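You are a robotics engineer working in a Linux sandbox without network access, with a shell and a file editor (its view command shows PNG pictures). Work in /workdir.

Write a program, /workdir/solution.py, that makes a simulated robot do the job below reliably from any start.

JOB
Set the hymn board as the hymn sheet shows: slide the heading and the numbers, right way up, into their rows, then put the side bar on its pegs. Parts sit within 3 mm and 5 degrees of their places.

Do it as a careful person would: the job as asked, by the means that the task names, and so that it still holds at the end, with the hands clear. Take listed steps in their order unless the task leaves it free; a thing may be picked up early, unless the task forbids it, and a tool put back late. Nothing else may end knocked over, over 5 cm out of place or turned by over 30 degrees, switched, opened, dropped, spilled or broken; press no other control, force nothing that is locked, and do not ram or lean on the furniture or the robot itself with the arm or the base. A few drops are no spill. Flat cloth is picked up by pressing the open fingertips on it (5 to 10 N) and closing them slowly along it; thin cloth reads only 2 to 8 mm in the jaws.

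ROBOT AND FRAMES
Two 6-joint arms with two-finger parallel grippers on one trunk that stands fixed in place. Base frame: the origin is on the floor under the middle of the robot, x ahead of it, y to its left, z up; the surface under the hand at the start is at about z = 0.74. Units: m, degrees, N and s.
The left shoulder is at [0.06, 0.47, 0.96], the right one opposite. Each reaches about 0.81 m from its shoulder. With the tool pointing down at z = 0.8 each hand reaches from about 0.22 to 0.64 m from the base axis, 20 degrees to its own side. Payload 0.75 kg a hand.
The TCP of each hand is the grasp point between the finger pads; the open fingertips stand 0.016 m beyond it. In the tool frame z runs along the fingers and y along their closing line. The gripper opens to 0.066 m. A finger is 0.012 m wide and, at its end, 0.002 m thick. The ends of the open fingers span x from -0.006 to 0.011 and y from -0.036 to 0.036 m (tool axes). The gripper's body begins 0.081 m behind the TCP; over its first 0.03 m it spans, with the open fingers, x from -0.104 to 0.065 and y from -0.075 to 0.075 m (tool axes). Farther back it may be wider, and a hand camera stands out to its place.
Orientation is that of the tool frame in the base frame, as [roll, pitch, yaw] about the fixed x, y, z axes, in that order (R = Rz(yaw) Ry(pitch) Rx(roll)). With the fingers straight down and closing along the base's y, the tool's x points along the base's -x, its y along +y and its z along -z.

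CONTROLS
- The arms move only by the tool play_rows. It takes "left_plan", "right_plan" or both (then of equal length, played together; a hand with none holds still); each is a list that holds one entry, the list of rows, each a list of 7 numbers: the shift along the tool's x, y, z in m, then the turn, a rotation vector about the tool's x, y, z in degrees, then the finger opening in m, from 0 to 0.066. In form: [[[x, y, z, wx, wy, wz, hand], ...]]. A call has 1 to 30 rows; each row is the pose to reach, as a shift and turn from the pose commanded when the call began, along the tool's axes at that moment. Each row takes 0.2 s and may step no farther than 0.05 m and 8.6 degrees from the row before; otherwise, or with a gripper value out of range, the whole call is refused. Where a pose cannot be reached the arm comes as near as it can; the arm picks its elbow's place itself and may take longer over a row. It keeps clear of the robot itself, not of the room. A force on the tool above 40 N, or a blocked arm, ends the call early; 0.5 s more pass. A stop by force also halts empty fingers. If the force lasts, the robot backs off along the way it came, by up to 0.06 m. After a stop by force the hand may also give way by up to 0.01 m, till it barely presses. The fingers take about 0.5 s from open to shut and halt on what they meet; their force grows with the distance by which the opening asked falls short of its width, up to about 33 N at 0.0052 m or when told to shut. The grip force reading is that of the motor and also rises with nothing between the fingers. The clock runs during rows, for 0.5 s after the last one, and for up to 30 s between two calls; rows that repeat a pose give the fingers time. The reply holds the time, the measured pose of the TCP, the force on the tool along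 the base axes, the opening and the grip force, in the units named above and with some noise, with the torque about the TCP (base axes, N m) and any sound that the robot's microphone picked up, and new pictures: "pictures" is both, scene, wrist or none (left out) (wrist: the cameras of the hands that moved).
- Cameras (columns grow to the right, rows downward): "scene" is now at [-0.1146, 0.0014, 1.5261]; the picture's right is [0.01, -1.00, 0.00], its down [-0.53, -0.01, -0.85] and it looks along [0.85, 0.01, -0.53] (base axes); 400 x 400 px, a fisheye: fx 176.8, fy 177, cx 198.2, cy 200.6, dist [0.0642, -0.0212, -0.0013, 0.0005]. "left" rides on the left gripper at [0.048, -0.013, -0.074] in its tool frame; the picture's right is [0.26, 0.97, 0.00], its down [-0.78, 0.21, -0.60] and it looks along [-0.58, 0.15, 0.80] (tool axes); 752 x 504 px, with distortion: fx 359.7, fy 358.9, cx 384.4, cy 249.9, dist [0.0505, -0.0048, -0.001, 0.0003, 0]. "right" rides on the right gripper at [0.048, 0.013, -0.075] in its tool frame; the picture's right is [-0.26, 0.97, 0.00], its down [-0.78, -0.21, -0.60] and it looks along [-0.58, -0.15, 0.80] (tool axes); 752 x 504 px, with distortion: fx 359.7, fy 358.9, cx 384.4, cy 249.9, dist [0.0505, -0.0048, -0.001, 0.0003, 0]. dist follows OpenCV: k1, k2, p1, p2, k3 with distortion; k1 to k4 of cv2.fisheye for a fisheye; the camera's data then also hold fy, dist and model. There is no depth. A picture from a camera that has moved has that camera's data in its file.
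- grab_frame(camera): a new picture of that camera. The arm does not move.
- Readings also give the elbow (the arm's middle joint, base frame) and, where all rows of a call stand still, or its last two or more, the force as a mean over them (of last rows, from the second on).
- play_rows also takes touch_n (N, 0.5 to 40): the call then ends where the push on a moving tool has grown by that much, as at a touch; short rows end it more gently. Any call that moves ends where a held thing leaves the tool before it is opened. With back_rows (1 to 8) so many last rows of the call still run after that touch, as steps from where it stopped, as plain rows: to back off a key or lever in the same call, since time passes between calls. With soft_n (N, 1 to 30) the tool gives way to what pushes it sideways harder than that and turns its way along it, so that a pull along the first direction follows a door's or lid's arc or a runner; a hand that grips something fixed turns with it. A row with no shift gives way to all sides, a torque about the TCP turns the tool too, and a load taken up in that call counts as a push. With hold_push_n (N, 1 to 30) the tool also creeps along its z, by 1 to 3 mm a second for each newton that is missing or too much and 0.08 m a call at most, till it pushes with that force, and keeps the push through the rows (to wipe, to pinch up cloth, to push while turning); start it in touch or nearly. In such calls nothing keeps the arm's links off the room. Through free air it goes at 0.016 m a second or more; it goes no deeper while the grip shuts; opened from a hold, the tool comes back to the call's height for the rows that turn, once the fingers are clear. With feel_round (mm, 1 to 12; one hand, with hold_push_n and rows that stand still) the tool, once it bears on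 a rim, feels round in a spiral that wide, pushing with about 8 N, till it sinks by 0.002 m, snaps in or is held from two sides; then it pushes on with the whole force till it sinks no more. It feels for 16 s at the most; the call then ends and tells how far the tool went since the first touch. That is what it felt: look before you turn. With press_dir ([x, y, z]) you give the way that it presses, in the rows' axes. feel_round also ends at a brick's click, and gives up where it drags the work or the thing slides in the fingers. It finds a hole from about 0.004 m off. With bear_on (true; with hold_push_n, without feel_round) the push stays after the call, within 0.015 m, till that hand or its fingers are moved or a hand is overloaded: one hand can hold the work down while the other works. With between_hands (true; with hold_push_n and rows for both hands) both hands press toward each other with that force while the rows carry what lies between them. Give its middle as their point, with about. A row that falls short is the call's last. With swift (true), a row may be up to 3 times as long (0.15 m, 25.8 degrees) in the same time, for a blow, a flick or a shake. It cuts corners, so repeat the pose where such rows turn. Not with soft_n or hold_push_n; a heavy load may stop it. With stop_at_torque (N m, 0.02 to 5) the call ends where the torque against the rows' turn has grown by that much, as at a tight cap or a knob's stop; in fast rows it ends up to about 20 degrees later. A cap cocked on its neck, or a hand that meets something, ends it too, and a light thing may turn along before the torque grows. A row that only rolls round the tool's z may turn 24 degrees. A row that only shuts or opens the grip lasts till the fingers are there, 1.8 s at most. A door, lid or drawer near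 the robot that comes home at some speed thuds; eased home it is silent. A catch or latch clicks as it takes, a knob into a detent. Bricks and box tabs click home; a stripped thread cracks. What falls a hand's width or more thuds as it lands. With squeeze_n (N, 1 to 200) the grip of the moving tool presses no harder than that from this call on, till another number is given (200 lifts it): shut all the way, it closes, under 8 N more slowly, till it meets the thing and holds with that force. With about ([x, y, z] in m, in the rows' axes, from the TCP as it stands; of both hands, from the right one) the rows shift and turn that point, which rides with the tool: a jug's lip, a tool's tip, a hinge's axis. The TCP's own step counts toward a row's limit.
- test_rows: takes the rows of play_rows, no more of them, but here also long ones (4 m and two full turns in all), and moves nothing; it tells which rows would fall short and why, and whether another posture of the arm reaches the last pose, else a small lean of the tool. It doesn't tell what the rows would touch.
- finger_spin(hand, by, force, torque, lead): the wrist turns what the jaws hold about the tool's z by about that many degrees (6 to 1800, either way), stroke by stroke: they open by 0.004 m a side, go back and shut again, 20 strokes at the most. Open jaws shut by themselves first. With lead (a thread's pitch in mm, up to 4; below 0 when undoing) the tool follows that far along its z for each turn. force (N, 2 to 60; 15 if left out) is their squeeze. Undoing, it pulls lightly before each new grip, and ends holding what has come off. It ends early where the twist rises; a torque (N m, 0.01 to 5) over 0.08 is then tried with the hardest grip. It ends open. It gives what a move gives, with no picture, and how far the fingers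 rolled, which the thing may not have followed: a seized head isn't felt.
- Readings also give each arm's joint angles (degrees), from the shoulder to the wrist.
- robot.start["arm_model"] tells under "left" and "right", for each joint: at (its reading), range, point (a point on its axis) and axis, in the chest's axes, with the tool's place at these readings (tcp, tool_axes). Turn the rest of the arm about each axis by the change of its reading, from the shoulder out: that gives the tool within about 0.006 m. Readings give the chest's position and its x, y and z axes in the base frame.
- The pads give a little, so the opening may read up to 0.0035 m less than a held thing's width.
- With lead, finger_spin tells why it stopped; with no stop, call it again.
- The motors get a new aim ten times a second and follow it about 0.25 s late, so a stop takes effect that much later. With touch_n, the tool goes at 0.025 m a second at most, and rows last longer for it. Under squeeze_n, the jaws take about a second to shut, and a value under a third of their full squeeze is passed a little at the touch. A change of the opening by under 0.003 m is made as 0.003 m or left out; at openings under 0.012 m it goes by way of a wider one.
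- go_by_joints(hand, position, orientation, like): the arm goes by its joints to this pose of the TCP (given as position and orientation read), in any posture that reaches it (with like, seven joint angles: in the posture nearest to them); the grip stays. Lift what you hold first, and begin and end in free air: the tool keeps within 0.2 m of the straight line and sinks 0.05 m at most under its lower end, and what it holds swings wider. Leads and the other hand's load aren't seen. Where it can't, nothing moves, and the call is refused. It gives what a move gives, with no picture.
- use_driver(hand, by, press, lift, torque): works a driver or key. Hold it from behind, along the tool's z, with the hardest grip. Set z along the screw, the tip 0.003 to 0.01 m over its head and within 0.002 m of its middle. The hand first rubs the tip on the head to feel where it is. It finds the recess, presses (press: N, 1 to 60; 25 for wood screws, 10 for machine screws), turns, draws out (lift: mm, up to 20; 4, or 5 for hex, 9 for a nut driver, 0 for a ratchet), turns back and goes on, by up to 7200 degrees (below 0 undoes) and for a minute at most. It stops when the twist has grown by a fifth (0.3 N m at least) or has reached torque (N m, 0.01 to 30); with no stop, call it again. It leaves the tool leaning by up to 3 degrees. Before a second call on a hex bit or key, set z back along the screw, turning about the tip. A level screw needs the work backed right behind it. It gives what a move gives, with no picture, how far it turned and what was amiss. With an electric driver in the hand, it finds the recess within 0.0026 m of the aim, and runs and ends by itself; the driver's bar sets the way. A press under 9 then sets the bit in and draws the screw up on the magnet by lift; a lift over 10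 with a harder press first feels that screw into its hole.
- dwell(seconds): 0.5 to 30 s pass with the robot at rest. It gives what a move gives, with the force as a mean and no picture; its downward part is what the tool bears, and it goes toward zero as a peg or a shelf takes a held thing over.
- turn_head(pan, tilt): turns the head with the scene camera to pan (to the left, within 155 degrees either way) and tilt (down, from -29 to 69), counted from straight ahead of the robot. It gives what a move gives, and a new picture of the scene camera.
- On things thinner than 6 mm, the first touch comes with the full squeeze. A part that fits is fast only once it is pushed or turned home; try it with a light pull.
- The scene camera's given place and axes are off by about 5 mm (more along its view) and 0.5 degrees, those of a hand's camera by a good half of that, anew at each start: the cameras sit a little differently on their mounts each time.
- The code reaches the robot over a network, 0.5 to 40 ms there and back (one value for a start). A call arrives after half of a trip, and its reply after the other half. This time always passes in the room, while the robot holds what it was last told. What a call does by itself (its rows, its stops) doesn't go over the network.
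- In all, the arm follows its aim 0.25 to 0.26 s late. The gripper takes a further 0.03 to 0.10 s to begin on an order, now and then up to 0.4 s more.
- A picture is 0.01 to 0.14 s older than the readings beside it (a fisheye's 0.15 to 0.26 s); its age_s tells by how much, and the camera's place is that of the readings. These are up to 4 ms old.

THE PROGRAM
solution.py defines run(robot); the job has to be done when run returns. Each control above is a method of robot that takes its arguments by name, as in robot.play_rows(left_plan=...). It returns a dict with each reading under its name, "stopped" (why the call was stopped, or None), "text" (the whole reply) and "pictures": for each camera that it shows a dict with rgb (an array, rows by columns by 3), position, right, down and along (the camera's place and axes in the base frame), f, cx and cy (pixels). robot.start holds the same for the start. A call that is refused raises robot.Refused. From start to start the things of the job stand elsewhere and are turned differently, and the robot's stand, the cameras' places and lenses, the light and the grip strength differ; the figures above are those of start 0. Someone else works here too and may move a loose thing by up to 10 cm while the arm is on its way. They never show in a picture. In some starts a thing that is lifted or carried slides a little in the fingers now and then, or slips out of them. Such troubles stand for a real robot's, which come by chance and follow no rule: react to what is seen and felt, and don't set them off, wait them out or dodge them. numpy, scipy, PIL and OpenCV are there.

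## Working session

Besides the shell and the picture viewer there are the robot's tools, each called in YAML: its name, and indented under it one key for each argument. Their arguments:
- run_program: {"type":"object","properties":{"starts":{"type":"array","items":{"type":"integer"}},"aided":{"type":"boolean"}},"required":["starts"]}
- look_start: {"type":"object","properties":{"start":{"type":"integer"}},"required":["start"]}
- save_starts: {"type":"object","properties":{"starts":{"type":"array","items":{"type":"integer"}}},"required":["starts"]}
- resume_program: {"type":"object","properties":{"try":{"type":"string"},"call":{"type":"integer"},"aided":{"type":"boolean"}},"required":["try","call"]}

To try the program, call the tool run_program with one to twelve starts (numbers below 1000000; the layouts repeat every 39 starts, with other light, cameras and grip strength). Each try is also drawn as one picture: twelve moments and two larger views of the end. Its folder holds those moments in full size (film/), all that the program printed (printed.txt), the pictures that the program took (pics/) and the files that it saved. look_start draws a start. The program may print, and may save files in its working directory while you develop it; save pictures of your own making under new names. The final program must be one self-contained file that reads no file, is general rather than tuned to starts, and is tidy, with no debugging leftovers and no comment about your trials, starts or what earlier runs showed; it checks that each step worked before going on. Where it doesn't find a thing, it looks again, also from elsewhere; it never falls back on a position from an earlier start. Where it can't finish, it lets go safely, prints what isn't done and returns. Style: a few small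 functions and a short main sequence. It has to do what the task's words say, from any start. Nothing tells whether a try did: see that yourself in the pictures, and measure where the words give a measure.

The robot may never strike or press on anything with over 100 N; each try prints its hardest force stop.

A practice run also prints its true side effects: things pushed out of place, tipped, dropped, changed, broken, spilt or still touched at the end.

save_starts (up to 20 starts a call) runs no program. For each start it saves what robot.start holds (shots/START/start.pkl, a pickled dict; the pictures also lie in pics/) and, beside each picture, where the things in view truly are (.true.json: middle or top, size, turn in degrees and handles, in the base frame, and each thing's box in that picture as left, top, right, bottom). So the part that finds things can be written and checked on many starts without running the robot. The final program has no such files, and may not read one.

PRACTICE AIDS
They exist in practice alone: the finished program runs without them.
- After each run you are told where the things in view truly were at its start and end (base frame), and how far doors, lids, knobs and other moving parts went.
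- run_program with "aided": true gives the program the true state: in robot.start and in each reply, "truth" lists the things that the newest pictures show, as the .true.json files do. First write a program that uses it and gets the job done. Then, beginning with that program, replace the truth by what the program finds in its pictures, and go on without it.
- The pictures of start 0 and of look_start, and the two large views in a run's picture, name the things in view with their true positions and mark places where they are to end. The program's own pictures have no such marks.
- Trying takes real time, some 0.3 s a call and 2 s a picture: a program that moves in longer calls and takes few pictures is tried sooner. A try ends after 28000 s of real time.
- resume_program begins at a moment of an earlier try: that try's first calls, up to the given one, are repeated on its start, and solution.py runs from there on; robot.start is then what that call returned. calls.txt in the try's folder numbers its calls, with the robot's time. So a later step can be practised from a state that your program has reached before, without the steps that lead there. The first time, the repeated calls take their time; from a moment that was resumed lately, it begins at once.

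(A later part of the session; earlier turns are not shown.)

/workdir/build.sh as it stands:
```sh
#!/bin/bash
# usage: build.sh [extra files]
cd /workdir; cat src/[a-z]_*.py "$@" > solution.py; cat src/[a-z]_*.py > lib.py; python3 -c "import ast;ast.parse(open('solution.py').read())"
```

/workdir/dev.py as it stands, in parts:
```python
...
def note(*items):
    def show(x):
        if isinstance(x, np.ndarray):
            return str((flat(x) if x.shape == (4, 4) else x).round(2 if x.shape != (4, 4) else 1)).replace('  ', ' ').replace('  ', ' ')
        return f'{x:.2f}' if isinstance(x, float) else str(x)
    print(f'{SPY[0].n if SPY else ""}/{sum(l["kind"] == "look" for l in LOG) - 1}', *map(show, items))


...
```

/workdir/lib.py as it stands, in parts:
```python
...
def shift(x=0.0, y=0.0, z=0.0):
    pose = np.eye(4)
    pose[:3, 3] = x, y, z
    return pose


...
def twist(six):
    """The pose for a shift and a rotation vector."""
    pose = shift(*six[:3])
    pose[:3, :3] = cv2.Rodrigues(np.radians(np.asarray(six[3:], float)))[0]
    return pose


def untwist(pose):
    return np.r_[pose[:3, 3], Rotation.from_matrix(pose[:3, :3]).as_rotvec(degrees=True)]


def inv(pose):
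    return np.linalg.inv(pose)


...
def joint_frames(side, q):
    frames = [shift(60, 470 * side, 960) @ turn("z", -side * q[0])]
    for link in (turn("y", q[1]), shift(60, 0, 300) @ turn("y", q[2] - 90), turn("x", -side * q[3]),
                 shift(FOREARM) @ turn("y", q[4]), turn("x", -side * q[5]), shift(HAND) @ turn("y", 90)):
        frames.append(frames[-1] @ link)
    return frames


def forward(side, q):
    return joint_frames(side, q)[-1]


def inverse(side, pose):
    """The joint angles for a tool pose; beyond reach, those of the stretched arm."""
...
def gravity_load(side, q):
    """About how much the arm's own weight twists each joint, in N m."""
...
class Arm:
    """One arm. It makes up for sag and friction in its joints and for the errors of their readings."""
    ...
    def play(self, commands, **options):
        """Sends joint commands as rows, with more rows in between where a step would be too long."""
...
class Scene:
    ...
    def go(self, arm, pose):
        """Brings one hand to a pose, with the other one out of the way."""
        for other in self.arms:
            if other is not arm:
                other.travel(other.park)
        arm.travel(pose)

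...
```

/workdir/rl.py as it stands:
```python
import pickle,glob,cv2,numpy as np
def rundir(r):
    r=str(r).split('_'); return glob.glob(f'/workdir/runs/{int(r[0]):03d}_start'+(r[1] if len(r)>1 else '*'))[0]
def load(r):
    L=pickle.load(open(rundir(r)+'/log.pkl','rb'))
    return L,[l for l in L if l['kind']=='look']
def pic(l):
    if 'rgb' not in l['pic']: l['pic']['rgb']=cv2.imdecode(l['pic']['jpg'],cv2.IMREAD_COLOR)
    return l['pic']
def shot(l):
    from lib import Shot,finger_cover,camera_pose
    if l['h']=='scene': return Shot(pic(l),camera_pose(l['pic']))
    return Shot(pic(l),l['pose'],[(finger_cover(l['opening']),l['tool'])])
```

run_program:
  starts: [7]

```text
start 7: the program ran to its end; ended at 110 s after 110 calls; force stops 0; side effects: none; picture: runs/027_start7/film.png
truly, at the start (base frame, m): hymn board middle [0.457, 0.115, 0.754], turned -90.0 degrees; side bar middle [0.459, 0.458, 0.747], turned -98.0 degrees; number card middle [0.362, 0.284, 0.754], turned -88.0 degrees; number card middle [0.445, 0.351, 0.754], turned -91.0 degrees; number card middle [0.444, 0.283, 0.754], turned -92.0 degrees; number card middle [0.281, 0.353, 0.754], turned -93.0 degrees; number card middle [0.527, 0.35, 0.754], turned -89.0 degrees; number card middle [0.297, -0.136, 0.754], turned -91.0 degrees; number card middle [0.28, 0.285, 0.754], turned -90.0 degrees; number card middle [0.379, -0.134, 0.754], turned -88.0 degrees; number card middle [0.363, 0.352, 0.754], turned -91.0 degrees; number card middle [0.526, 0.282, 0.754], turned -92.0 degrees; number card middle [0.296, -0.068, 0.754], turned -89.0 degrees; number card middle [0.378, -0.066, 0.754], turned -87.0 degrees; heading card middle [0.485, -0.097, 0.754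], turned -88.0 degrees; card rest middle [0.403, 0.318, 0.746], turned -91.0 degrees
truly, at the end (base frame, m): hymn board middle [0.457, 0.115, 0.754], turned -90.0 degrees; side bar middle [0.459, 0.458, 0.747], turned -98.0 degrees; number card middle [0.362, 0.284, 0.754], turned -88.0 degrees; number card middle [0.445, 0.351, 0.754], turned -91.0 degrees; number card middle [0.444, 0.283, 0.754], turned -92.0 degrees; number card middle [0.281, 0.353, 0.754], turned -93.0 degrees; number card middle [0.527, 0.35, 0.754], turned -89.0 degrees; number card middle [0.297, -0.136, 0.754], turned -91.0 degrees; number card middle [0.28, 0.285, 0.754], turned -90.0 degrees; number card middle [0.379, -0.134, 0.754], turned -88.0 degrees; number card middle [0.363, 0.352, 0.754], turned -91.0 degrees; number card middle [0.526, 0.282, 0.754], turned -92.0 degrees; number card middle [0.296, -0.068, 0.754], turned -89.0 degrees; number card middle [0.378, -0.066, 0.754], turned -87.0 degrees; heading card middle [0.485, -0.097, 0.754], turned -88.0 degrees; brass keeper middle [0.297, -0.415, 0.748], turned -98.0 degrees
0 [-0.01  1.03 -0.38 -0.16  1.68  0.07]
  0.75 [-0.01  1.03 -0.38 -0.16  1.68  0.07]
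  0.60 [-0.01  1.03 -0.38 -0.16  1.68  0.07]
  0.45 [-0.03  1.04 -0.34 -0.18  1.1   0.07]
  0.30 [-0.03  1.04 -0.34 -0.18  1.1   0.07]
  0.15 [-0.03  1.04 -0.34 -0.18  1.1   0.07]
  0.00 [-0.03  0.97  1.   -0.29 -0.22  0.18]
joints joint 2
  0.15 [-0.01  1.06  0.29 -0.08  0.09 -0.02]
  0.30 [ 0.01  1.05  0.96 -0.16 -0.3  -0.1 ]
  0.45 [ 0.01  1.05  0.96 -0.16 -0.3  -0.1 ]
  0.60 [-0.04  1.03  1.49 -0.05 -0.4  -0.25]
  0.75 [-0.02  1.    1.37 -0.08 -0.05 -0.19]
  0.90 [-0.01  1.06  1.28 -0.13 -0.1  -0.15]
  1.05 [ 0.03  0.98  2.16 -0.17 -0.58 -0.18]
  1.20 [ 0.    1.06  1.68 -0.14 -0.08 -0.19]
  1.35 [ 0.    1.    2.2  -0.15 -0.35 -0.15]
  1.50 [-0.    1.08  2.01 -0.13  0.07 -0.14]
  1.65 [-0.01  1.03  2.3  -0.15 -0.25 -0.2 ]
  1.80 [-0.02  1.    2.43 -0.08 -0.2  -0.18]
  1.65 [-0.02  1.    2.45 -0.07 -0.21 -0.18]
  1.50 [ 0.    0.96  1.77 -0.09  0.3  -0.13]
  1.35 [ 0.    0.96  1.77 -0.09  0.3  -0.13]
  1.20 [ 0.01  1.08  0.79 -0.16  0.9   0.17]
  1.05 [-0.    1.09  0.86 -0.12  0.63  0.04]
  0.90 [-0.    1.09  0.86 -0.12  0.63  0.04]
  0.75 [ 0.02  1.04  0.97 -0.17  0.2  -0.02]
  0.60 [-0.    1.02  1.02 -0.12  0.27 -0.06]
  0.45 [-0.03  1.04  0.11 -0.08  0.83 -0.  ]
  0.30 [-0.02  1.09  0.   -0.13  0.79  0.04]
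  0.15 [-0.02  1.06  0.21 -0.06  0.2  -0.1 ]
  0.00 [-0.01  1.09  0.1  -0.13  0.4  -0.06]
joints joint 4
  0.15 [-0.04  1.16  0.72 -0.02 -0.12 -0.14]
  0.30 [-0.    1.03  0.86  0.01 -0.05 -0.12]
  0.45 [-0.01  1.03  0.64 -0.02  0.39 -0.06]
  0.60 [-0.01  1.03  0.64 -0.02  0.39 -0.06]
  0.75 [ 0.01  1.13  0.67 -0.07  0.62 -0.08]
  0.90 [-0.01  1.08  0.79  0.04  0.52 -0.15]
  1.05 [-0.    1.03  0.72  0.01  0.85 -0.11]
  1.20 [-0.    1.09  0.54 -0.01  1.18 -0.08]
  1.35 [-0.    1.09  0.54 -0.01  1.18 -0.08]
  1.50 [-0.03  1.05  0.82 -0.02  1.16 -0.09]
  1.65 [-0.    1.05  0.7  -0.05  1.48 -0.03]
  1.80 [-0.01  1.09  0.59 -0.02  1.58 -0.12]
  1.65 [-0.01  1.09  0.59 -0.02  1.58 -0.12]
  1.50 [ 0.02  1.03  0.53 -0.08  1.6  -0.04]
  1.35 [ 0.03  1.05  0.42 -0.1   1.68 -0.  ]
  1.20 [-0.02  1.05  0.09 -0.08  1.83 -0.04]
  1.05 [-0.02  1.05  0.09 -0.08  1.83 -0.04]
  0.90 [ 0.01  1.2  -0.3  -0.19  1.85  0.09]
  0.75 [-0.    1.1  -0.04 -0.29  1.02  0.27]
  0.60 [ 0.02  1.15 -0.2  -0.36  1.24  0.33]
  0.45 [-0.02  1.13 -0.13 -0.25  1.17  0.26]
  0.30 [-0.01  1.1   0.34 -0.09  0.24 -0.05]
  0.15 [-0.    1.13  0.26 -0.15  0.41 -0.03]
  0.00 [-0.    1.13  0.26 -0.15  0.41 -0.03]
```

```bash
cd /workdir && head -52 runs/027_start7/printed.txt; cat > tq.py <<'E'
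import sys
from lib import *
from rl import load
np.set_printoptions(suppress=True, linewidth=220, precision=2)
L,P=load(sys.argv[1]); h='right'; side=-1
def P_(r):
    pose=shift(*np.array(r[h+'_position'])*1000); pose[:3,:3]=Rotation.from_euler('xyz',r[h+'_orientation'],degrees=True).as_matrix(); return pose
cmd=None
for l in L:
    if l['kind']!='call': continue
    a,r=l['args'],l['r']
    if l['name']=='go_by_joints' and a['hand']==h:
        cmd=shift(*np.array(a['position'])*1000); cmd[:3,:3]=Rotation.from_euler('xyz',a['orientation'],degrees=True).as_matrix()
    elif l['name']=='play_rows' and h+'_plan' in a:
        cmd=cmd@twist(np.array(a[h+'_plan'][0][-1][:6])*[1000,1000,1000,1,1,1])
    else: continue
    if int(sys.argv[2])<=l['n']<=int(sys.argv[3]): print(l['n'],l['name'][:4],round(r['time'],1),'cmd',cmd[:3,3],'pos',P_(r)[:3,3],np.array(r['right_orientation']),np.array(r['right_joint angles'])[[1,3,5]])
E
python3 tq.py 27 5 32
```

```text
rows joint 2
  0.15 [-0.09  0.33  1.52  0.04 -0.49 -0.26]
  0.30 [-0.08  0.39  1.57  0.02 -0.62 -0.19]
  0.45 [-0.08  0.51  1.05 -0.07  0.17  0.03]
  0.60 [-0.08  0.51  1.07 -0.07  0.15  0.03]
  0.75 [-0.08  0.49  1.6   0.01 -0.22  0.03]
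  0.90 [-0.08  0.54  1.48  0.01 -0.16  0.05]
  1.05 [-0.07  1.01  0.72 -0.07  0.54  0.24]
  1.20 [-0.06  0.94  1.73 -0.04 -0.2   0.13]
  1.35 [-0.06  0.94  1.73 -0.04 -0.2   0.13]
  1.50 [-0.05  0.97  2.72 -0.08 -0.72 -0.09]
  1.65 [-0.06  1.    2.68 -0.05 -0.38 -0.11]
  1.80 [-0.06  1.    2.68 -0.05 -0.38 -0.11]
  1.65 [-0.06  1.02  1.7  -0.07  0.14  0.02]
  1.50 [-0.06  1.02  1.23 -0.02  0.55  0.14]
  1.35 [-0.05  0.96  1.33 -0.04  0.45  0.06]
  1.20 [-0.05  0.96  1.33 -0.04  0.45  0.06]
  1.05 [-0.08  0.96  1.43  0.02 -0.06 -0.08]
  0.90 [-0.08  0.96  1.43  0.02 -0.06 -0.08]
  0.75 [-0.09  0.97  0.62 -0.06  0.62 -0.11]
  0.60 [-0.07  1.02  0.48 -0.12  0.83 -0.06]
  0.45 [-0.06  1.08  0.49 -0.12  0.48 -0.15]
  0.30 [-0.05  0.94  0.76 -0.16  0.26 -0.17]
  0.15 [-0.    1.06  0.9  -0.17 -0.03 -0.1 ]
  0.00 [-0.01  0.98  0.4  -0.2   0.26 -0.11]
rows joint 4
  0.15 [-0.    1.01  0.89 -0.03 -0.15 -0.11]
  0.30 [-0.02  0.97  1.08  0.06  0.13 -0.2 ]
  0.45 [-0.03  0.95  1.5   0.04 -0.1  -0.16]
  0.60 [-0.02  0.9   1.6  -0.06 -0.17 -0.24]
  0.75 [-0.02  0.9   1.6  -0.06 -0.17 -0.24]
  0.90 [-0.    1.    1.35 -0.07  0.54 -0.01]
  1.05 [-0.    1.    1.35 -0.07  0.54 -0.01]
  1.20 [-0.    1.    1.35 -0.07  0.54 -0.01]
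  1.35 [ 0.03  0.98  0.77 -0.13  1.38  0.29]
  1.50 [ 0.03  0.98  0.77 -0.13  1.38  0.29]
  1.65 [-0.01  0.99  1.09 -0.1   1.31  0.14]
  1.80 [-0.01  0.99  0.99 -0.08  1.43  0.07]
  1.65 [-0.01  0.99  0.99 -0.08  1.43  0.07]
  1.50 [-0.    1.03  0.29 -0.08  1.9   0.11]
  1.35 [-0.02  1.04  0.28 -0.07  1.67  0.09]
  1.20 [-0.    1.    0.13 -0.15  1.69  0.09]
  1.05 [ 0.01  1.02 -0.39 -0.22  1.82  0.1 ]
  0.90 [-0.01  1.03 -0.38 -0.16  1.68  0.07]
  0.75 [-0.01  1.03 -0.38 -0.16  1.68  0.07]
  0.60 [-0.01  1.03 -0.38 -0.16  1.68  0.07]
  0.45 [-0.03  1.04 -0.34 -0.18  1.1   0.07]
  0.30 [-0.03  1.04 -0.34 -0.18  1.1   0.07]
  0.15 [-0.03  1.04 -0.34 -0.18  1.1   0.07]
  0.00 [-0.03  0.97  1.   -0.29 -0.22  0.18]
joints joint 2
  0.15 [-0.01  1.06  0.29 -0.08  0.09 -0.02]
5 play 13.3 cmd [568.45 -82.98 938.71] pos [566.3 -85.1 928. ] [170.3 -24.   97.4] [50.5 39.  71.8]
6 play 14.2 cmd [563.28 -86.21 925.97] pos [560.8 -88.9 914.2] [172.2 -23.1  96.5] [50.5 41.2 71.6]
7 play 15.2 cmd [562.88 -86.46 925.03] pos [560.9 -88.9 913.3] [172.3 -23.1  96.5] [50.5 41.4 71.5]
8 play 16.1 cmd [562.47 -86.71 924.08] pos [561.1 -88.8 912.5] [172.3 -23.1  96.4] [50.5 41.6 71.3]
9 play 17.1 cmd [562.06 -86.97 923.14] pos [560.2 -89.3 913.6] [172.7 -22.9  96.3] [50.6 41.  72.1]
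10 play 18.0 cmd [561.66 -87.22 922.19] pos [560.2 -89.3 913.5] [172.7 -22.9  96.3] [50.6 41.  72.1]
11 play 18.9 cmd [561.24 -87.48 921.25] pos [559.7 -89.5 910.8] [172.9 -22.9  96.1] [50.6 41.4 71.8]
12 play 19.9 cmd [560.83 -87.74 920.31] pos [559.8 -89.4 910.9] [172.9 -22.9  96.1] [50.6 41.4 71.8]
13 play 20.8 cmd [560.42 -88.   919.37] pos [559.6 -89.4 909.8] [173.3 -22.7  96. ] [51.1 40.6 72.5]
14 play 21.7 cmd [560.   -88.26 918.43] pos [558.9 -90.  905. ] [173.5 -22.6  95.8] [51.1 41.5 71.9]
15 play 22.6 cmd [559.58 -88.52 917.5 ] pos [558.9 -90.  905. ] [173.5 -22.6  95.8] [51.1 41.5 71.9]
16 play 23.6 cmd [559.16 -88.78 916.56] pos [557.5 -91.1 899. ] [173.9 -22.3  95.7] [51.1 42.5 71.3]
17 play 24.5 cmd [558.73 -89.05 915.63] pos [556.6 -91.5 898.7] [174.2 -22.2  95.7] [51.1 42.5 71.6]
18 play 25.4 cmd [558.31 -89.31 914.7 ] pos [556.6 -91.5 898.7] [174.2 -22.2  95.7] [51.1 42.5 71.6]
19 play 26.4 cmd [558.73 -89.05 915.63] pos [557.9 -90.5 904. ] [173.8 -22.4  95.9] [51.1 41.6 72.1]
20 play 27.3 cmd [559.16 -88.78 916.56] pos [558.  -90.2 906.6] [173.8 -22.5  95.9] [51.1 41.2 72.4]
21 play 28.2 cmd [559.58 -88.52 917.5 ] pos [558.  -90.1 906.7] [173.7 -22.5  96. ] [51.1 41.2 72.4]
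22 play 29.2 cmd [560.   -88.26 918.43] pos [558.  -90.1 906.7] [173.7 -22.5  96. ] [51.1 41.2 72.4]
23 play 30.1 cmd [560.42 -88.   919.37] pos [559.3 -89.6 906.6] [173.3 -22.7  96.1] [51.1 41.2 72. ]
24 play 31.1 cmd [560.83 -87.74 920.31] pos [559.3 -89.6 906.6] [173.3 -22.7  96.1] [51.1 41.2 72. ]
25 play 32.0 cmd [561.24 -87.48 921.25] pos [559.8 -89.5 910.8] [173.1 -22.7  96.4] [51.1 40.4 72.7]
26 play 32.9 cmd [561.66 -87.22 922.19] pos [559.5 -89.6 910.9] [173.2 -22.6  96.4] [51.1 40.4 72.8]
27 play 33.8 cmd [562.06 -86.97 923.14] pos [560.4 -89.  910.5] [172.9 -22.7  96.5] [51.1 40.5 72.3]
28 play 34.8 cmd [562.47 -86.71 924.08] pos [560.4 -89.1 910.5] [172.8 -22.7  96.5] [51.1 40.5 72.3]
29 play 35.7 cmd [562.88 -86.46 925.03] pos [560.5 -88.6 908.6] [172.8 -22.7  96.4] [51.1 40.9 71.9]
30 play 36.7 cmd [563.28 -86.21 925.97] pos [561.2 -88.3 912.2] [172.5 -22.8  96.6] [51.1 40.2 72.3]
31 play 37.7 cmd [569.25 -83.3  928.13] pos [566.6 -85.7 913. ] [170.8 -23.5  96.7] [51.1 40.4 70.3]
32 play 38.6 cmd [563.28 -86.21 925.97] pos [560.8 -87.9 909.4] [172.7 -22.9  96.4] [51.1 40.8 71.8]
```

```bash
cd /workdir && cat > dev_exp.py <<'E'


def set_hymn_board(scene):
    arm = scene.arms[1]
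    rob = scene.robot
    def rows(six, n=2):
        r = rob.play_rows(right_plan=[[[*(np.array(six) / [1000, 1000, 1000, 1, 1, 1]).tolist(), 0.066]] * n], pictures='none')
        arm.command = arm.command @ twist(six)
        arm.note(r)
        return r
    q0 = np.array([0, 20, 80, 0, 80, 0.])
    scene.go(arm, forward(-1, q0))
    for tag, d in (('spin', [0, 0, 0, 0, 0, 0.08]), ('side', [0, 0.2, 0, 0, 0, 0]), ('pitch', [0, 0, 0, 0, 0.08, 0]), ('radial', [0.25, 0, 0, 0, 0, 0]), ('down', [0, 0, 0.3, 0, 0, 0])):
        d = np.array(d)
        rows(-40 * d); rows(40 * d)
        q1 = arm.q
        print(tag)
        for k in range(1, 21):
            r = rows(d)
            print(f'  {k * d.sum():.2f}', (arm.q - q1).round(2), untwist(inv(forward(-1, q1)) @ forward(-1, arm.q)).round(1))
E
./build.sh dev.py dev_exp.py
```

```text
(no output)
```

run_program:
  starts: [7]

```text
start 7: the program ran to its end; ended at 121 s after 115 calls; force stops 0; side effects: none; picture: runs/028_start7/film.png
truly, at the start (base frame, m): hymn board middle [0.457, 0.115, 0.754], turned -90.0 degrees; side bar middle [0.459, 0.458, 0.747], turned -98.0 degrees; number card middle [0.362, 0.284, 0.754], turned -88.0 degrees; number card middle [0.445, 0.351, 0.754], turned -91.0 degrees; number card middle [0.444, 0.283, 0.754], turned -92.0 degrees; number card middle [0.281, 0.353, 0.754], turned -93.0 degrees; number card middle [0.527, 0.35, 0.754], turned -89.0 degrees; number card middle [0.297, -0.136, 0.754], turned -91.0 degrees; number card middle [0.28, 0.285, 0.754], turned -90.0 degrees; number card middle [0.379, -0.134, 0.754], turned -88.0 degrees; number card middle [0.363, 0.352, 0.754], turned -91.0 degrees; number card middle [0.526, 0.282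, 0.754], turned -92.0 degrees; number card middle [0.296, -0.068, 0.754], turned -89.0 degrees; number card middle [0.378, -0.066, 0.754], turned -87.0 degrees; heading card middle [0.485, -0.097, 0.754], turned -88.0 degrees; card rest middle [0.403, 0.318, 0.746], turned -91.0 degrees
truly, at the end (base frame, m): hymn board middle [0.457, 0.115, 0.754], turned -90.0 degrees; side bar middle [0.459, 0.458, 0.747], turned -98.0 degrees; number card middle [0.362, 0.284, 0.754], turned -88.0 degrees; number card middle [0.445, 0.351, 0.754], turned -91.0 degrees; number card middle [0.444, 0.283, 0.754], turned -92.0 degrees; number card middle [0.281, 0.353, 0.754], turned -93.0 degrees; number card middle [0.527, 0.35, 0.754], turned -89.0 degrees; number card middle [0.297, -0.136, 0.754], turned -91.0 degrees; number card middle [0.28, 0.285, 0.754], turned -90.0 degrees; number card middle [0.379, -0.134, 0.754], turned -88.0 degrees; number card middle [0.363, 0.352, 0.754], turned -91.0 degrees; number card middle [0.526, 0.282, 0.754], turned -92.0 degrees; number card middle [0.296, -0.068, 0.754], turned -89.0 degrees; number card middle [0.378, -0.066, 0.754], turned -87.0 degrees; heading card middle [0.485, -0.097, 0.754], turned -88.0 degrees; brass keeper middle [0.297, -0.415, 0.748], turned -98.0 degrees
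 0.8 -0.2 -0.2  0.   0.  -0. ]
  2.25 [ 0.   -0.22  0.45  0.   -0.23  0.  ] [ 1.2 -0.   0.6  0.   0.  -0. ]
  2.50 [ 0.   -0.22  0.45  0.   -0.23  0.  ] [ 1.2 -0.   0.6  0.   0.  -0. ]
  2.75 [ 0.13 -0.36  0.62 -0.09 -0.16  0.14] [ 2.2  0.6  0.4  0.1  0.1 -0. ]
  3.00 [ 0.13 -0.36  0.62 -0.09 -0.16  0.14] [ 2.2  0.6  0.4  0.1  0.1 -0. ]
  3.25 [ 0.14 -0.36  0.84 -0.09 -0.38  0.15] [ 2.4  0.7  1.5  0.1  0.1 -0. ]
  3.50 [ 0.14 -0.36  0.84 -0.09 -0.38  0.15] [ 2.4  0.7  1.5  0.1  0.1 -0. ]
  3.75 [ 0.14 -0.36  0.84 -0.09 -0.38  0.15] [ 2.4  0.7  1.5  0.1  0.1 -0. ]
  4.00 [ 0.11 -0.47  0.81  0.01 -0.34  0.11] [ 2.4  0.8  0.5 -0.  -0.  -0. ]
  4.25 [ 0.11 -0.47  0.81  0.01 -0.34  0.11] [ 2.4  0.8  0.5 -0.  -0.  -0. ]
  4.50 [ 0.11 -0.47  0.81  0.01 -0.34  0.11] [ 2.4  0.8  0.5 -0.  -0.  -0. ]
  4.75 [ 0.11 -0.47  0.81  0.01 -0.34  0.11] [ 2.4  0.8  0.5 -0.  -0.  -0. ]
  5.00 [ 0.11 -0.47  0.81  0.01 -0.34  0.11] [ 2.4  0.8  0.5 -0.  -0.  -0. ]
down
  0.30 [ 0.    0.    0.01  0.   -0.02 -0.  ] [-0.   0.   0.1  0.   0.   0. ]
  0.60 [ 0.    0.    0.01  0.   -0.02 -0.  ] [-0.   0.   0.1  0.   0.   0. ]
  0.90 [ 0.   -0.01  0.03 -0.   -0.12  0.  ] [-0.3  0.   0.1 -0.  -0.1  0. ]
  1.20 [ 0.   -0.01  0.03 -0.   -0.12  0.  ] [-0.3  0.   0.1 -0.  -0.1  0. ]
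  1.50 [ 0.   -0.01  0.03 -0.   -0.12  0.  ] [-0.3  0.   0.1 -0.  -0.1  0. ]
  1.80 [-0.01 -0.05  0.07 -0.01 -0.32 -0.01] [-0.8 -0.1 -0.  -0.  -0.3  0. ]
  2.10 [-0.01 -0.02  0.13 -0.01 -0.3  -0.01] [-0.5 -0.1  0.5 -0.  -0.2  0. ]
  2.40 [-0.01 -0.02  0.13 -0.01 -0.3  -0.01] [-0.5 -0.1  0.5 -0.  -0.2  0. ]
  2.70 [ 0.03 -0.07  0.36 -0.01 -0.49  0.03] [-0.2  0.2  1.3 -0.  -0.2  0. ]
  3.00 [ 0.03 -0.07  0.36 -0.01 -0.49  0.03] [-0.2  0.2  1.3 -0.  -0.2  0. ]
  3.30 [ 0.03 -0.11  0.65 -0.01 -0.74  0.03] [ 0.2  0.2  2.5 -0.  -0.2  0. ]
  3.60 [ 0.03 -0.1   0.63 -0.01 -0.83  0.03] [-0.2  0.2  2.5 -0.  -0.3  0. ]
  3.90 [ 0.03 -0.1   0.63 -0.01 -0.83  0.03] [-0.2  0.2  2.5 -0.  -0.3  0. ]
  4.20 [ 0.03 -0.1   0.63 -0.01 -0.83  0.03] [-0.2  0.2  2.5 -0.  -0.3  0. ]
  4.50 [ 0.03 -0.1   0.63 -0.01 -0.83  0.03] [-0.2  0.2  2.5 -0.  -0.3  0. ]
  4.80 [ 0.02 -0.12  0.94 -0.01 -1.12  0.02] [ 0.1  0.1  3.9 -0.  -0.3  0. ]
  5.10 [ 0.02 -0.12  0.94 -0.01 -1.12  0.02] [ 0.1  0.1  3.9 -0.  -0.3  0. ]
  5.40 [ 0.02 -0.07  0.89 -0.01 -1.22  0.02] [-0.5  0.1  4.1  0.  -0.4  0. ]
  5.70 [ 0.02 -0.07  0.89 -0.01 -1.22  0.02] [-0.5  0.1  4.1  0.  -0.4  0. ]
  6.00 [ 0.02 -0.07  0.89 -0.01 -1.22  0.02] [-0.5  0.1  4.1  0.  -0.4  0. ]
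```

```bash
cd /workdir && sed -e 's/  */ /g; s/-0\. /0 /g; s/ 0\. / 0 /g' runs/028_start7/printed.txt | head -64
```

```text
spin
 0.08 [ 0 0 0 0 0 0.4] [0 0 0. 0 0 0.4]
 0.16 [ 0 0 0 0 0 0.4] [0 0 0. 0 0 0.4]
 0.24 [ 0 0 0 0 0 0.4] [0 0 0. 0 0 0.4]
 0.32 [-0.02 0.12 -0.18 0 0.06 0.38] [-0.6 -0.2 0 0. 0 0.4]
 0.40 [-0.02 0.12 -0.18 0 0.06 0.38] [-0.6 -0.2 0 0. 0 0.4]
 0.48 [ 0.01 0.25 -0.44 0 0.19 0.82] [-1.3 0.1 -0.3 0 0 0.8]
 0.56 [ 0.01 0.25 -0.44 0 0.19 0.82] [-1.3 0.1 -0.3 0 0 0.8]
 0.64 [ 0.01 0.25 -0.44 0 0.19 0.82] [-1.3 0.1 -0.3 0 0 0.8]
 0.72 [ 0.01 0.25 -0.44 0 0.19 0.82] [-1.3 0.1 -0.3 0 0 0.8]
 0.80 [ 0.01 0.25 -0.44 0 0.19 0.82] [-1.3 0.1 -0.3 0 0 0.8]
 0.88 [ 0.02 0.25 -0.43 -0.01 0.19 1.22] [-1.3 0.1 -0.3 0 0 1.2]
 0.96 [ 0.02 0.25 -0.43 -0.01 0.19 1.22] [-1.3 0.1 -0.3 0 0 1.2]
 1.04 [ 0.02 0.25 -0.43 -0.01 0.19 1.22] [-1.3 0.1 -0.3 0 0 1.2]
 1.12 [ 0.02 0.25 -0.43 -0.01 0.19 1.22] [-1.3 0.1 -0.3 0 0 1.2]
 1.20 [ 0.02 0.25 -0.43 -0.01 0.19 1.52] [-1.3 0.1 -0.3 0 0 1.5]
 1.28 [ 0.02 0.25 -0.43 -0.01 0.19 1.52] [-1.3 0.1 -0.3 0 0 1.5]
 1.36 [ 0.02 0.23 -0.4 -0.01 0.18 1.52] [-1.2 0.1 -0.3 0 0 1.5]
 1.44 [ 0.02 0.23 -0.4 -0.01 0.18 1.52] [-1.2 0.1 -0.3 0 0 1.5]
 1.52 [ 0.02 0.23 -0.4 -0.01 0.18 1.52] [-1.2 0.1 -0.3 0 0 1.5]
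 1.60 [ 0.02 0.22 -0.4 -0.01 0.18 1.82] [-1.2 0.1 -0.3 0 0 1.8]
side
 0.20 [0. 0 0. 0 0. 0.] [0 0 0. 0 0 -0.]
 0.40 [0. 0 0. 0 0. 0.] [0 0 0. 0 0 -0.]
 0.60 [0. 0 0. 0 0. 0.] [0 0 0. 0 0 -0.]
 0.80 [0. 0 0. 0 0. 0.] [0 0 0. 0 0 -0.]
 1.00 [0. 0 0. 0 0. 0.] [0 0 0. 0 0 -0.]
 1.20 [0. 0 0. 0 0. 0.] [0 0 0. 0 0 -0.]
 1.40 [0. 0 0. 0 0. 0.] [0 0 0. 0 0 -0.]
 1.60 [ 0 0 0 0 0 0.1] [0 0 0 0 0 0.1]
 1.80 [ 0 0 0 0 0 0.1] [0 0 0 0 0 0.1]
 2.00 [ 0.15 0.04 -0.06 0 0.02 0.25] [-0.2 1.2 0 0. 0 0.1]
 2.20 [ 0.15 0.04 -0.06 0 0.02 0.25] [-0.2 1.2 0 0. 0 0.1]
 2.40 [ 0.28 0 0 0 0 0.28] [ 0.1 2.2 0 0 0 0 ]
 2.60 [ 0.28 0 0 0 0 0.28] [ 0.1 2.2 0 0 0 0 ]
 2.80 [ 0.28 0 0 0 0 0.28] [ 0.1 2.2 0 0 0 0 ]
 3.00 [ 0.28 0 0 0 0 0.38] [ 0.1 2.2 0 0. 0 0.1]
 3.20 [ 0.28 0 0 0 0 0.38] [ 0.1 2.2 0 0. 0 0.1]
 3.40 [ 0.28 0 0 0 0 0.38] [ 0.1 2.2 0 0. 0 0.1]
 3.60 [ 0.28 0 0 0 0 0.38] [ 0.1 2.2 0 0. 0 0.1]
 3.80 [ 0.28 0 0 0 0 0.38] [ 0.1 2.2 0 0. 0 0.1]
 4.00 [ 0.28 0 0 0 0 0.38] [ 0.1 2.2 0 0. 0 0.1]
pitch
 0.08 [0. 0 0. 0 0. 0.] [ 0 0. 0 0 0 -0.]
 0.16 [0. 0 0. 0 0. 0.] [ 0 0. 0 0 0 -0.]
 0.24 [ 0.04 0.35 -0.62 -0.08 0.77 0.05] [-0.1 0 -0.4 0.1 0.5 0 ]
 0.32 [ 0.04 0.35 -0.62 -0.08 0.77 0.05] [-0.1 0 -0.4 0.1 0.5 0 ]
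 0.40 [ 0.04 0.35 -0.62 -0.08 0.77 0.05] [-0.1 0 -0.4 0.1 0.5 0 ]
 0.48 [ 0.04 0.35 -0.62 -0.08 0.77 0.05] [-0.1 0 -0.4 0.1 0.5 0 ]
 0.56 [ 0.04 0.35 -0.62 -0.08 0.77 0.05] [-0.1 0 -0.4 0.1 0.5 0 ]
 0.64 [ 0.03 0.82 -1.31 -0.07 1.4 0.04] [-1. 0 -0.3 0.1 0.9 0 ]
 0.72 [ 0.03 0.82 -1.31 -0.07 1.4 0.04] [-1. 0 -0.3 0.1 0.9 0 ]
 0.80 [ 0.03 0.82 -1.31 -0.07 1.4 0.04] [-1. 0 -0.3 0.1 0.9 0 ]
 0.88 [ 0.03 0.82 -1.31 -0.07 1.4 0.04] [-1. 0 -0.3 0.1 0.9 0 ]
 0.96 [ 0.03 0.82 -1.31 -0.07 1.4 0.04] [-1. 0 -0.3 0.1 0.9 0 ]
 1.04 [ 0.03 0.82 -1.31 -0.07 1.4 0.04] [-1. 0 -0.3 0.1 0.9 0 ]
 1.12 [ 0.02 1.13 -1.88 -0.05 2.15 0.03] [-0.9 0 -0.7 0.1 1.4 0 ]
 1.20 [ 0.02 1.13 -1.88 -0.05 2.15 0.03] [-0.9 0 -0.7 0.1 1.4 0 ]
 1.28 [ 0.02 1.13 -1.88 -0.05 2.15 0.03] [-0.9 0 -0.7 0.1 1.4 0 ]
 1.36 [ 0.02 1.13 -1.88 -0.05 2.15 0.03] [-0.9 0 -0.7 0.1 1.4 0 ]
 1.44 [ 0.02 1.13 -1.88 -0.05 2.15 0.03] [-0.9 0 -0.7 0.1 1.4 0 ]
 1.52 [ 0.02 1.13 -1.88 -0.05 2.15 0.03] [-0.9 0 -0.7 0.1 1.4 0 ]
 1.60 [ 0.03 1.23 -1.91 -0.04 2.48 0.04] [ 0.1 0.1 -0.1 0.1 1.8 0 ]
radial
```

```bash
cd /workdir && cat > tik.py <<'E'
import sys,itertools
from lib import *
from rl import load
np.set_printoptions(suppress=True, linewidth=220, precision=2)
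h='right'; side=-1
def jac(q):
    F=joint_frames(side,q); T=F[-1]
    axes=np.array([-side*F[0][:3,2],F[1][:3,1],F[2][:3,1],-side*F[3][:3,0],F[4][:3,1],-side*F[5][:3,0]])
    pts=np.array([f[:3,3] for f in F[:6]])
    return np.r_[np.cross(axes,(T[:3,3]-pts)/1000).T,axes.T]
def P_(r):
    pose=shift(*np.array(r[h+'_position'])*1000); pose[:3,:3]=Rotation.from_euler('xyz',r[h+'_orientation'],degrees=True).as_matrix(); return pose
def seq(run):
    L,P=load(run); out=[]; cmd=None
    for l in L:
        if l['kind']!='call': continue
        a,r=l['args'],l['r']
        if l['name']=='go_by_joints' and a['hand']==h:
            cmd=shift(*np.array(a['position'])*1000); cmd[:3,:3]=Rotation.from_euler('xyz',a['orientation'],degrees=True).as_matrix(); rows=[cmd]
        elif l['name']=='play_rows' and h+'_plan' in a:
            rows=[cmd@twist(np.array(x[:6])*[1000,1000,1000,1,1,1]) for x in a[h+'_plan'][0]]; cmd=rows[-1]
        else: continue
        out.append((l['n'],l['name'],[inverse(side,p) for p in rows],inverse(side,P_(r))))
    return out
S=[[x for x in seq(27) if 5<=x[0]<=58],[x for x in seq(28) if 4<=x[0]<=113]]
JJ=[[jac(x[2][-1]) for x in s] for s in S]; GG=[[gravity_load(side,x[2][-1]) for x in s] for s in S]
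def sim(w,lam,tp,tr,ticks=2,comb=False,show=False,minit=0):
    tot=[]
    for s,Js,Gs in zip(S,JJ,GG):
        last=s[0][2][-1]; qi=last.copy(); q=s[0][3].copy(); errs=[]
        for (n,name,rows,meas),J,g in zip(s[1:],Js[1:],Gs[1:]):
            W=np.array([1,1,1,w,w,w]); Jw=J*W[:,None]; K=Jw.T@np.linalg.inv(Jw@Jw.T+lam**2*np.eye(6))
            band=Arm.FRICTION+Arm.LOAD_FRICTION*np.abs(g); q0=q.copy()
            for row in rows:
                for k in range(ticks):
                    t=last+(row-last)*(k+1)/ticks
                    for it in range(60):
                        e=J@np.radians(t-qi)
                        if it>=minit and (np.linalg.norm(e*W)<tp if comb else (np.linalg.norm(e[:3])<tp and np.linalg.norm(e[3:])<tr)): break
                        qi=qi+np.degrees(K@(e*W))
                    c=qi+Arm.SAG*g; q=np.clip(q,c-band,c+band)
                last=row
            errs.append(meas-q)
            if show: print(n,meas-rows[-1],q-rows[-1],qi-rows[-1])
        errs=np.array(errs); tot.append((errs-errs.mean(0)).std(0))
    return np.array(tot)
if __name__=='__main__':
    print('exact',sim(1,1e-4,1e-6,1e-6))
    R=[]
    for w,lam,tp in itertools.product((.1,.15,.2,.3,.5,1),(.01,.02,.03,.05,.1),(.0005,.001,.0015,.002,.003)):
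        t=sim(w,lam,tp,0,comb=True); R.append((t[:,[2,4,5]].sum(),w,lam,tp,'comb',t))
        for tr in (.005,.007,.01):
            t=sim(w,lam,tp,tr); R.append((t[:,[2,4,5]].sum(),w,lam,tp,tr,t))
    for r in sorted(R,key=lambda r:r[0])[:10]: print(*r[:5],r[5].ravel())
E
time python3 tik.py
```

```text
exact [[0.03 0.2  0.74 0.08 0.43 0.13]
 [0.06 0.18 0.21 0.03 0.2  0.1 ]]
1.7429680376146877 0.3 0.02 0.001 comb [0.03 0.2  0.75 0.08 0.4  0.13 0.07 0.17 0.2  0.03 0.17 0.09]
1.7478600403756537 0.3 0.01 0.001 comb [0.03 0.2  0.74 0.08 0.4  0.13 0.07 0.17 0.2  0.03 0.18 0.09]
1.7493673256657065 0.5 0.02 0.0015 comb [0.03 0.2  0.75 0.08 0.4  0.13 0.08 0.17 0.2  0.03 0.17 0.1 ]
1.7507028146396617 0.1 0.01 0.001 0.005 [0.03 0.2  0.74 0.08 0.4  0.13 0.07 0.17 0.2  0.03 0.18 0.09]
1.7513212044753133 0.2 0.02 0.001 comb [0.03 0.2  0.75 0.08 0.4  0.13 0.07 0.17 0.2  0.03 0.18 0.09]
1.7513228247146098 0.5 0.01 0.0015 comb [0.03 0.2  0.74 0.08 0.4  0.13 0.08 0.17 0.2  0.03 0.17 0.1 ]
1.7527125110247208 0.2 0.02 0.001 0.005 [0.03 0.2  0.75 0.08 0.4  0.13 0.07 0.17 0.2  0.03 0.18 0.09]
1.7552928902378941 0.3 0.03 0.0005 comb [0.03 0.2  0.75 0.08 0.4  0.13 0.07 0.18 0.2  0.03 0.18 0.1 ]
1.7557952655584925 0.2 0.05 0.0005 comb [0.03 0.2  0.76 0.08 0.4  0.13 0.07 0.18 0.2  0.03 0.18 0.09]
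1.75985523691116 0.3 0.03 0.001 0.005 [0.03 0.2  0.75 0.08 0.4  0.13 0.07 0.17 0.21 0.03 0.18 0.09]
real	0m7.301s
user	0m7.410s
sys	0m0.048s
```

```bash
cd /workdir && cat > tik2.py <<'E'
from tik import *
def simq(f,show=False):
    tot=[]
    for s,Js,Gs in zip(S,JJ,GG):
        q=s[0][3].copy(); errs=[]
        for (n,name,rows,meas),J,g in zip(s[1:],Js[1:],Gs[1:]):
            band=Arm.FRICTION+Arm.LOAD_FRICTION*np.abs(g)
            for row in rows[-1:]:
                qi=inverse(side,f(forward(side,row)))
                c=qi+Arm.SAG*g; q=np.clip(q,c-band,c+band)
            errs.append(meas-q)
        errs=np.array(errs); tot.append((errs-errs.mean(0)).std(0))
    return np.array(tot)
def rq(x,s): return np.round(x/s)*s if s else x
def mk(ps,kind,os):
    def f(T):
        T=T.copy(); T[:3,3]=rq(T[:3,3],ps); R=Rotation.from_matrix(T[:3,:3])
        if kind=='euler': R=Rotation.from_euler('xyz',rq(R.as_euler('xyz',degrees=True),os),degrees=True)
        if kind=='quat': R=Rotation.from_quat(rq(R.as_quat(),os))
        if kind=='rotvec': R=Rotation.from_rotvec(rq(R.as_rotvec(),os))
        if kind=='mat':
            U,_,V=np.linalg.svd(rq(T[:3,:3],os)); R=Rotation.from_matrix(U@V)
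        T[:3,:3]=R.as_matrix(); return T
    return f
R=[]
for ps in (0,.5,1,2):
    for kind,oss in (('euler',(0,.1,.2,.25,.4,.5,np.degrees(.01),np.degrees(.005),1)),('quat',(.001,.002,.003,1/256,.005,.01)),('rotvec',(.005,.01)),('mat',(.005,1/128,.01))):
        for os in oss:
            t=simq(mk(ps,kind,os)); R.append((t[:,[2,4,5]].sum(),ps,kind,os,t))
for r in sorted(R,key=lambda r:r[0])[:6]: print(*r[:4],r[4].ravel())
E
python3 tik2.py; python3 - <<'E'
import sys; sys.path.insert(0,'/workdir')
from tik import *
L,P=load(28)
for l in L:
    if l['kind']=='call' and 5<=l['n']<=17 or l['kind']=='call' and 50<=l['n']<=60: r=l['r']; print(l['n'],r['right_position'],r['right_orientation'],r['right_joint angles'],r['right_contact_force'],r['right_moment'],r['right_elbow'])
E
```

```text
1.7020419295054514 0 mat 0.005 [0.03 0.17 0.69 0.07 0.46 0.13 0.07 0.15 0.19 0.03 0.16 0.08]
1.7133113349214804 0.5 mat 0.005 [0.03 0.19 0.7  0.07 0.47 0.13 0.07 0.16 0.19 0.03 0.15 0.08]
1.7563524725753925 1 mat 0.005 [0.03 0.18 0.7  0.07 0.46 0.13 0.07 0.16 0.21 0.03 0.18 0.08]
1.7594597143503936 0.5 euler 0.1 [0.03 0.19 0.7  0.07 0.44 0.13 0.06 0.19 0.2  0.03 0.19 0.11]
1.7692162397204039 0.5 euler 0 [0.03 0.2  0.72 0.08 0.43 0.13 0.06 0.19 0.2  0.03 0.18 0.1 ]
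1.770993770404664 1 rotvec 0.01 [0.03 0.14 0.64 0.09 0.48 0.14 0.07 0.15 0.2  0.03 0.16 0.15]
5 [0.514, -0.4703, 0.9703] [-180.0, 0.3, -177.0] [-0.1, 19.8, 0.0, 80.3, 0.1, 79.7, -3.1] [-8.2, 0.5, -3.2] [0.03, -0.14, -0.05] [0.217, -0.4699, 1.222]
6 [0.514, -0.4703, 0.9703] [179.9, 0.3, -179.6] [-0.1, 19.8, 0.0, 80.3, 0.1, 79.7, -0.5] [-6.4, -0.3, -1.9] [0.06, -0.15, 0.0] [0.217, -0.4699, 1.222]
7 [0.514, -0.4703, 0.9703] [179.9, 0.3, 180.0] [-0.1, 19.8, 0.0, 80.3, 0.1, 79.7, -0.1] [-6.8, -0.7, -1.5] [0.04, -0.19, 0.0] [0.217, -0.4699, 1.222]
8 [0.514, -0.4703, 0.9703] [179.9, 0.3, 180.0] [-0.1, 19.8, 0.0, 80.3, 0.1, 79.7, -0.1] [-6.4, -0.4, -1.8] [0.06, -0.15, 0.01] [0.217, -0.4699, 1.222]
9 [0.514, -0.4703, 0.9703] [179.9, 0.3, 180.0] [-0.1, 19.8, 0.0, 80.3, 0.1, 79.7, -0.1] [-6.3, 0.3, -1.5] [0.05, -0.18, 0.0] [0.217, -0.4699, 1.222]
10 [0.5146, -0.4705, 0.9703] [179.9, 0.3, 180.0] [-0.1, 19.9, 0.0, 80.0, 0.1, 79.8, -0.1] [-8.3, 0.4, -2.5] [0.06, -0.15, -0.01] [0.2179, -0.4698, 1.222]
11 [0.5146, -0.4705, 0.9703] [179.9, 0.3, 180.0] [-0.1, 19.9, 0.0, 80.0, 0.1, 79.8, -0.1] [-7.9, -0.6, -1.8] [0.02, -0.18, 0.0] [0.2179, -0.4698, 1.222]
12 [0.5153, -0.4702, 0.9706] [179.9, 0.3, 179.6] [-0.1, 20.0, 0.0, 79.8, 0.1, 79.9, 0.3] [-5.4, 0.6, -0.8] [0.03, 0.05, 0.01] [0.219, -0.47, 1.222]
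13 [0.5153, -0.4702, 0.9706] [179.9, 0.3, 179.6] [-0.1, 20.0, 0.0, 79.8, 0.1, 79.9, 0.3] [-4.3, -1.2, -0.4] [0.03, 0.02, 0.01] [0.219, -0.47, 1.222]
14 [0.5153, -0.4702, 0.9706] [179.9, 0.3, 179.6] [-0.1, 20.0, 0.0, 79.8, 0.1, 79.9, 0.3] [-4.9, -0.8, -0.4] [0.04, 0.0, 0.03] [0.219, -0.47, 1.222]
15 [0.5153, -0.4702, 0.9706] [179.9, 0.3, 179.6] [-0.1, 20.0, 0.0, 79.8, 0.1, 79.9, 0.3] [-4.3, 0.1, -0.6] [0.03, 0.04, 0.01] [0.219, -0.47, 1.222]
16 [0.5153, -0.4702, 0.9706] [179.9, 0.3, 179.6] [-0.1, 20.0, 0.0, 79.8, 0.1, 79.9, 0.3] [-5.0, -0.1, 0.0] [0.05, 0.06, 0.0] [0.219, -0.47, 1.222]
17 [0.5153, -0.4702, 0.9706] [179.9, 0.3, 179.2] [-0.1, 20.0, 0.0, 79.8, 0.1, 79.9, 0.6] [-5.3, -0.8, -0.4] [0.02, 0.0, -0.02] [0.219, -0.47, 1.222]
50 [0.5147, -0.4676, 0.9701] [179.9, 0.3, 178.3] [0.3, 20.0, 0.0, 80.0, 0.1, 79.8, 1.9] [-7.7, 0.4, -1.5] [-0.04, -0.17, 0.03] [0.2179, -0.4689, 1.2221]
51 [0.5147, -0.4676, 0.9701] [179.9, 0.3, 178.3] [0.3, 20.0, 0.0, 80.0, 0.1, 79.8, 1.9] [-7.3, 0.2, -1.2] [-0.03, -0.18, -0.01] [0.2179, -0.4689, 1.2221]
52 [0.5147, -0.4676, 0.9701] [179.9, 0.3, 178.3] [0.3, 20.0, 0.0, 80.0, 0.1, 79.8, 1.9] [-7.7, 0.1, -2.0] [-0.09, -0.15, 0.04] [0.2179, -0.4689, 1.2221]
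53 [0.5148, -0.4676, 0.9705] [-180.0, -0.2, 178.3] [0.3, 20.3, 0.0, 79.4, 0.1, 80.5, 1.9] [-8.7, 0.7, -1.5] [0.02, -0.13, 0.02] [0.22, -0.469, 1.2209]
54 [0.5148, -0.4676, 0.9705] [-180.0, -0.2, 178.3] [0.3, 20.3, 0.0, 79.4, 0.1, 80.5, 1.9] [-8.0, -0.7, -1.8] [0.01, -0.18, 0.0] [0.22, -0.469, 1.2209]
55 [0.5148, -0.4676, 0.9705] [-180.0, -0.2, 178.3] [0.3, 20.3, 0.0, 79.4, 0.1, 80.5, 1.9] [-7.3, -0.6, -2.1] [0.01, -0.17, 0.04] [0.22, -0.469, 1.2209]
56 [0.5148, -0.4676, 0.9705] [-180.0, -0.2, 178.3] [0.3, 20.3, 0.0, 79.4, 0.1, 80.5, 1.9] [-6.9, 0.1, -1.6] [0.0, -0.18, -0.03] [0.22, -0.469, 1.2209]
57 [0.5148, -0.4676, 0.9705] [-180.0, -0.2, 178.3] [0.3, 20.3, 0.0, 79.4, 0.1, 80.5, 1.9] [-7.7, -0.6, -1.3] [0.01, -0.17, 0.02] [0.22, -0.469, 1.2209]
58 [0.5157, -0.4676, 0.9704] [-180.0, -0.6, 178.3] [0.3, 20.7, 0.0, 78.7, 0.0, 81.2, 1.9] [-8.1, 0.1, -2.1] [-0.01, -0.19, -0.01] [0.2221, -0.4689, 1.2189]
59 [0.5157, -0.4676, 0.9704] [-180.0, -0.6, 178.3] [0.3, 20.7, 0.0, 78.7, 0.0, 81.2, 1.9] [-5.7, -0.5, -1.3] [0.06, -0.06, 0.0] [0.2221, -0.4689, 1.2189]
60 [0.5157, -0.4676, 0.9704] [-180.0, -0.6, 178.3] [0.3, 20.7, 0.0, 78.7, 0.0, 81.2, 1.9] [-5.9, -0.2, -0.8] [0.0, -0.03, 0.01] [0.2221, -0.4689, 1.2189]
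```

```bash
cd /workdir && cat > dev_exp.py <<'E'


def set_hymn_board(scene):
    arm = scene.arms[1]
    rng = np.random.default_rng(0)
    q = np.array([-10, 10, 85, -12, 70, -10.])
    scene.go(arm, forward(-1, q))
    for sweep in range(8):
        d = np.array([1, 1, -1, 1, 1, 1]) * (-1) ** sweep
        for k in range(20):
            q = q + d * rng.uniform(1.0, 1.6, 6)
            arm.play([q] * (1 if sweep < 4 else 3))
E
./build.sh dev.py dev_exp.py
```

```text
(no output)
```

run_program:
  starts: [7]

```text
start 7: the program ran to its end; ended at 169 s after 165 calls; force stops 0; side effects: none; picture: runs/029_start7/film.png
truly, at the start (base frame, m): hymn board middle [0.457, 0.115, 0.754], turned -90.0 degrees; side bar middle [0.459, 0.458, 0.747], turned -98.0 degrees; number card middle [0.362, 0.284, 0.754], turned -88.0 degrees; number card middle [0.445, 0.351, 0.754], turned -91.0 degrees; number card middle [0.444, 0.283, 0.754], turned -92.0 degrees; number card middle [0.281, 0.353, 0.754], turned -93.0 degrees; number card middle [0.527, 0.35, 0.754], turned -89.0 degrees; number card middle [0.297, -0.136, 0.754], turned -91.0 degrees; number card middle [0.28, 0.285, 0.754], turned -90.0 degrees; number card middle [0.379, -0.134, 0.754], turned -88.0 degrees; number card middle [0.363, 0.352, 0.754], turned -91.0 degrees; number card middle [0.526, 0.282, 0.754], turned -92.0 degrees; number card middle [0.296, -0.068, 0.754], turned -89.0 degrees; number card middle [0.378, -0.066, 0.754], turned -87.0 degrees; heading card middle [0.485, -0.097, 0.754], turned -88.0 degrees; card rest middle [0.403, 0.318, 0.746], turned -91.0 degrees
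truly, at the end (base frame, m): hymn board middle [0.457, 0.115, 0.754], turned -90.0 degrees; side bar middle [0.459, 0.458, 0.747], turned -98.0 degrees; number card middle [0.362, 0.284, 0.754], turned -88.0 degrees; number card middle [0.445, 0.351, 0.754], turned -91.0 degrees; number card middle [0.444, 0.283, 0.754], turned -92.0 degrees; number card middle [0.281, 0.353, 0.754], turned -93.0 degrees; number card middle [0.527, 0.35, 0.754], turned -89.0 degrees; number card middle [0.297, -0.136, 0.754], turned -91.0 degrees; number card middle [0.28, 0.285, 0.754], turned -90.0 degrees; number card middle [0.379, -0.134, 0.754], turned -88.0 degrees; number card middle [0.363, 0.352, 0.754], turned -91.0 degrees; number card middle [0.526, 0.282, 0.754], turned -92.0 degrees; number card middle [0.296, -0.068, 0.754], turned -89.0 degrees; number card middle [0.378, -0.066, 0.754], turned -87.0 degrees; heading card middle [0.485, -0.097, 0.754], turned -88.0 degrees; brass keeper middle [0.297, -0.415, 0.748], turned -98.0 degrees
```

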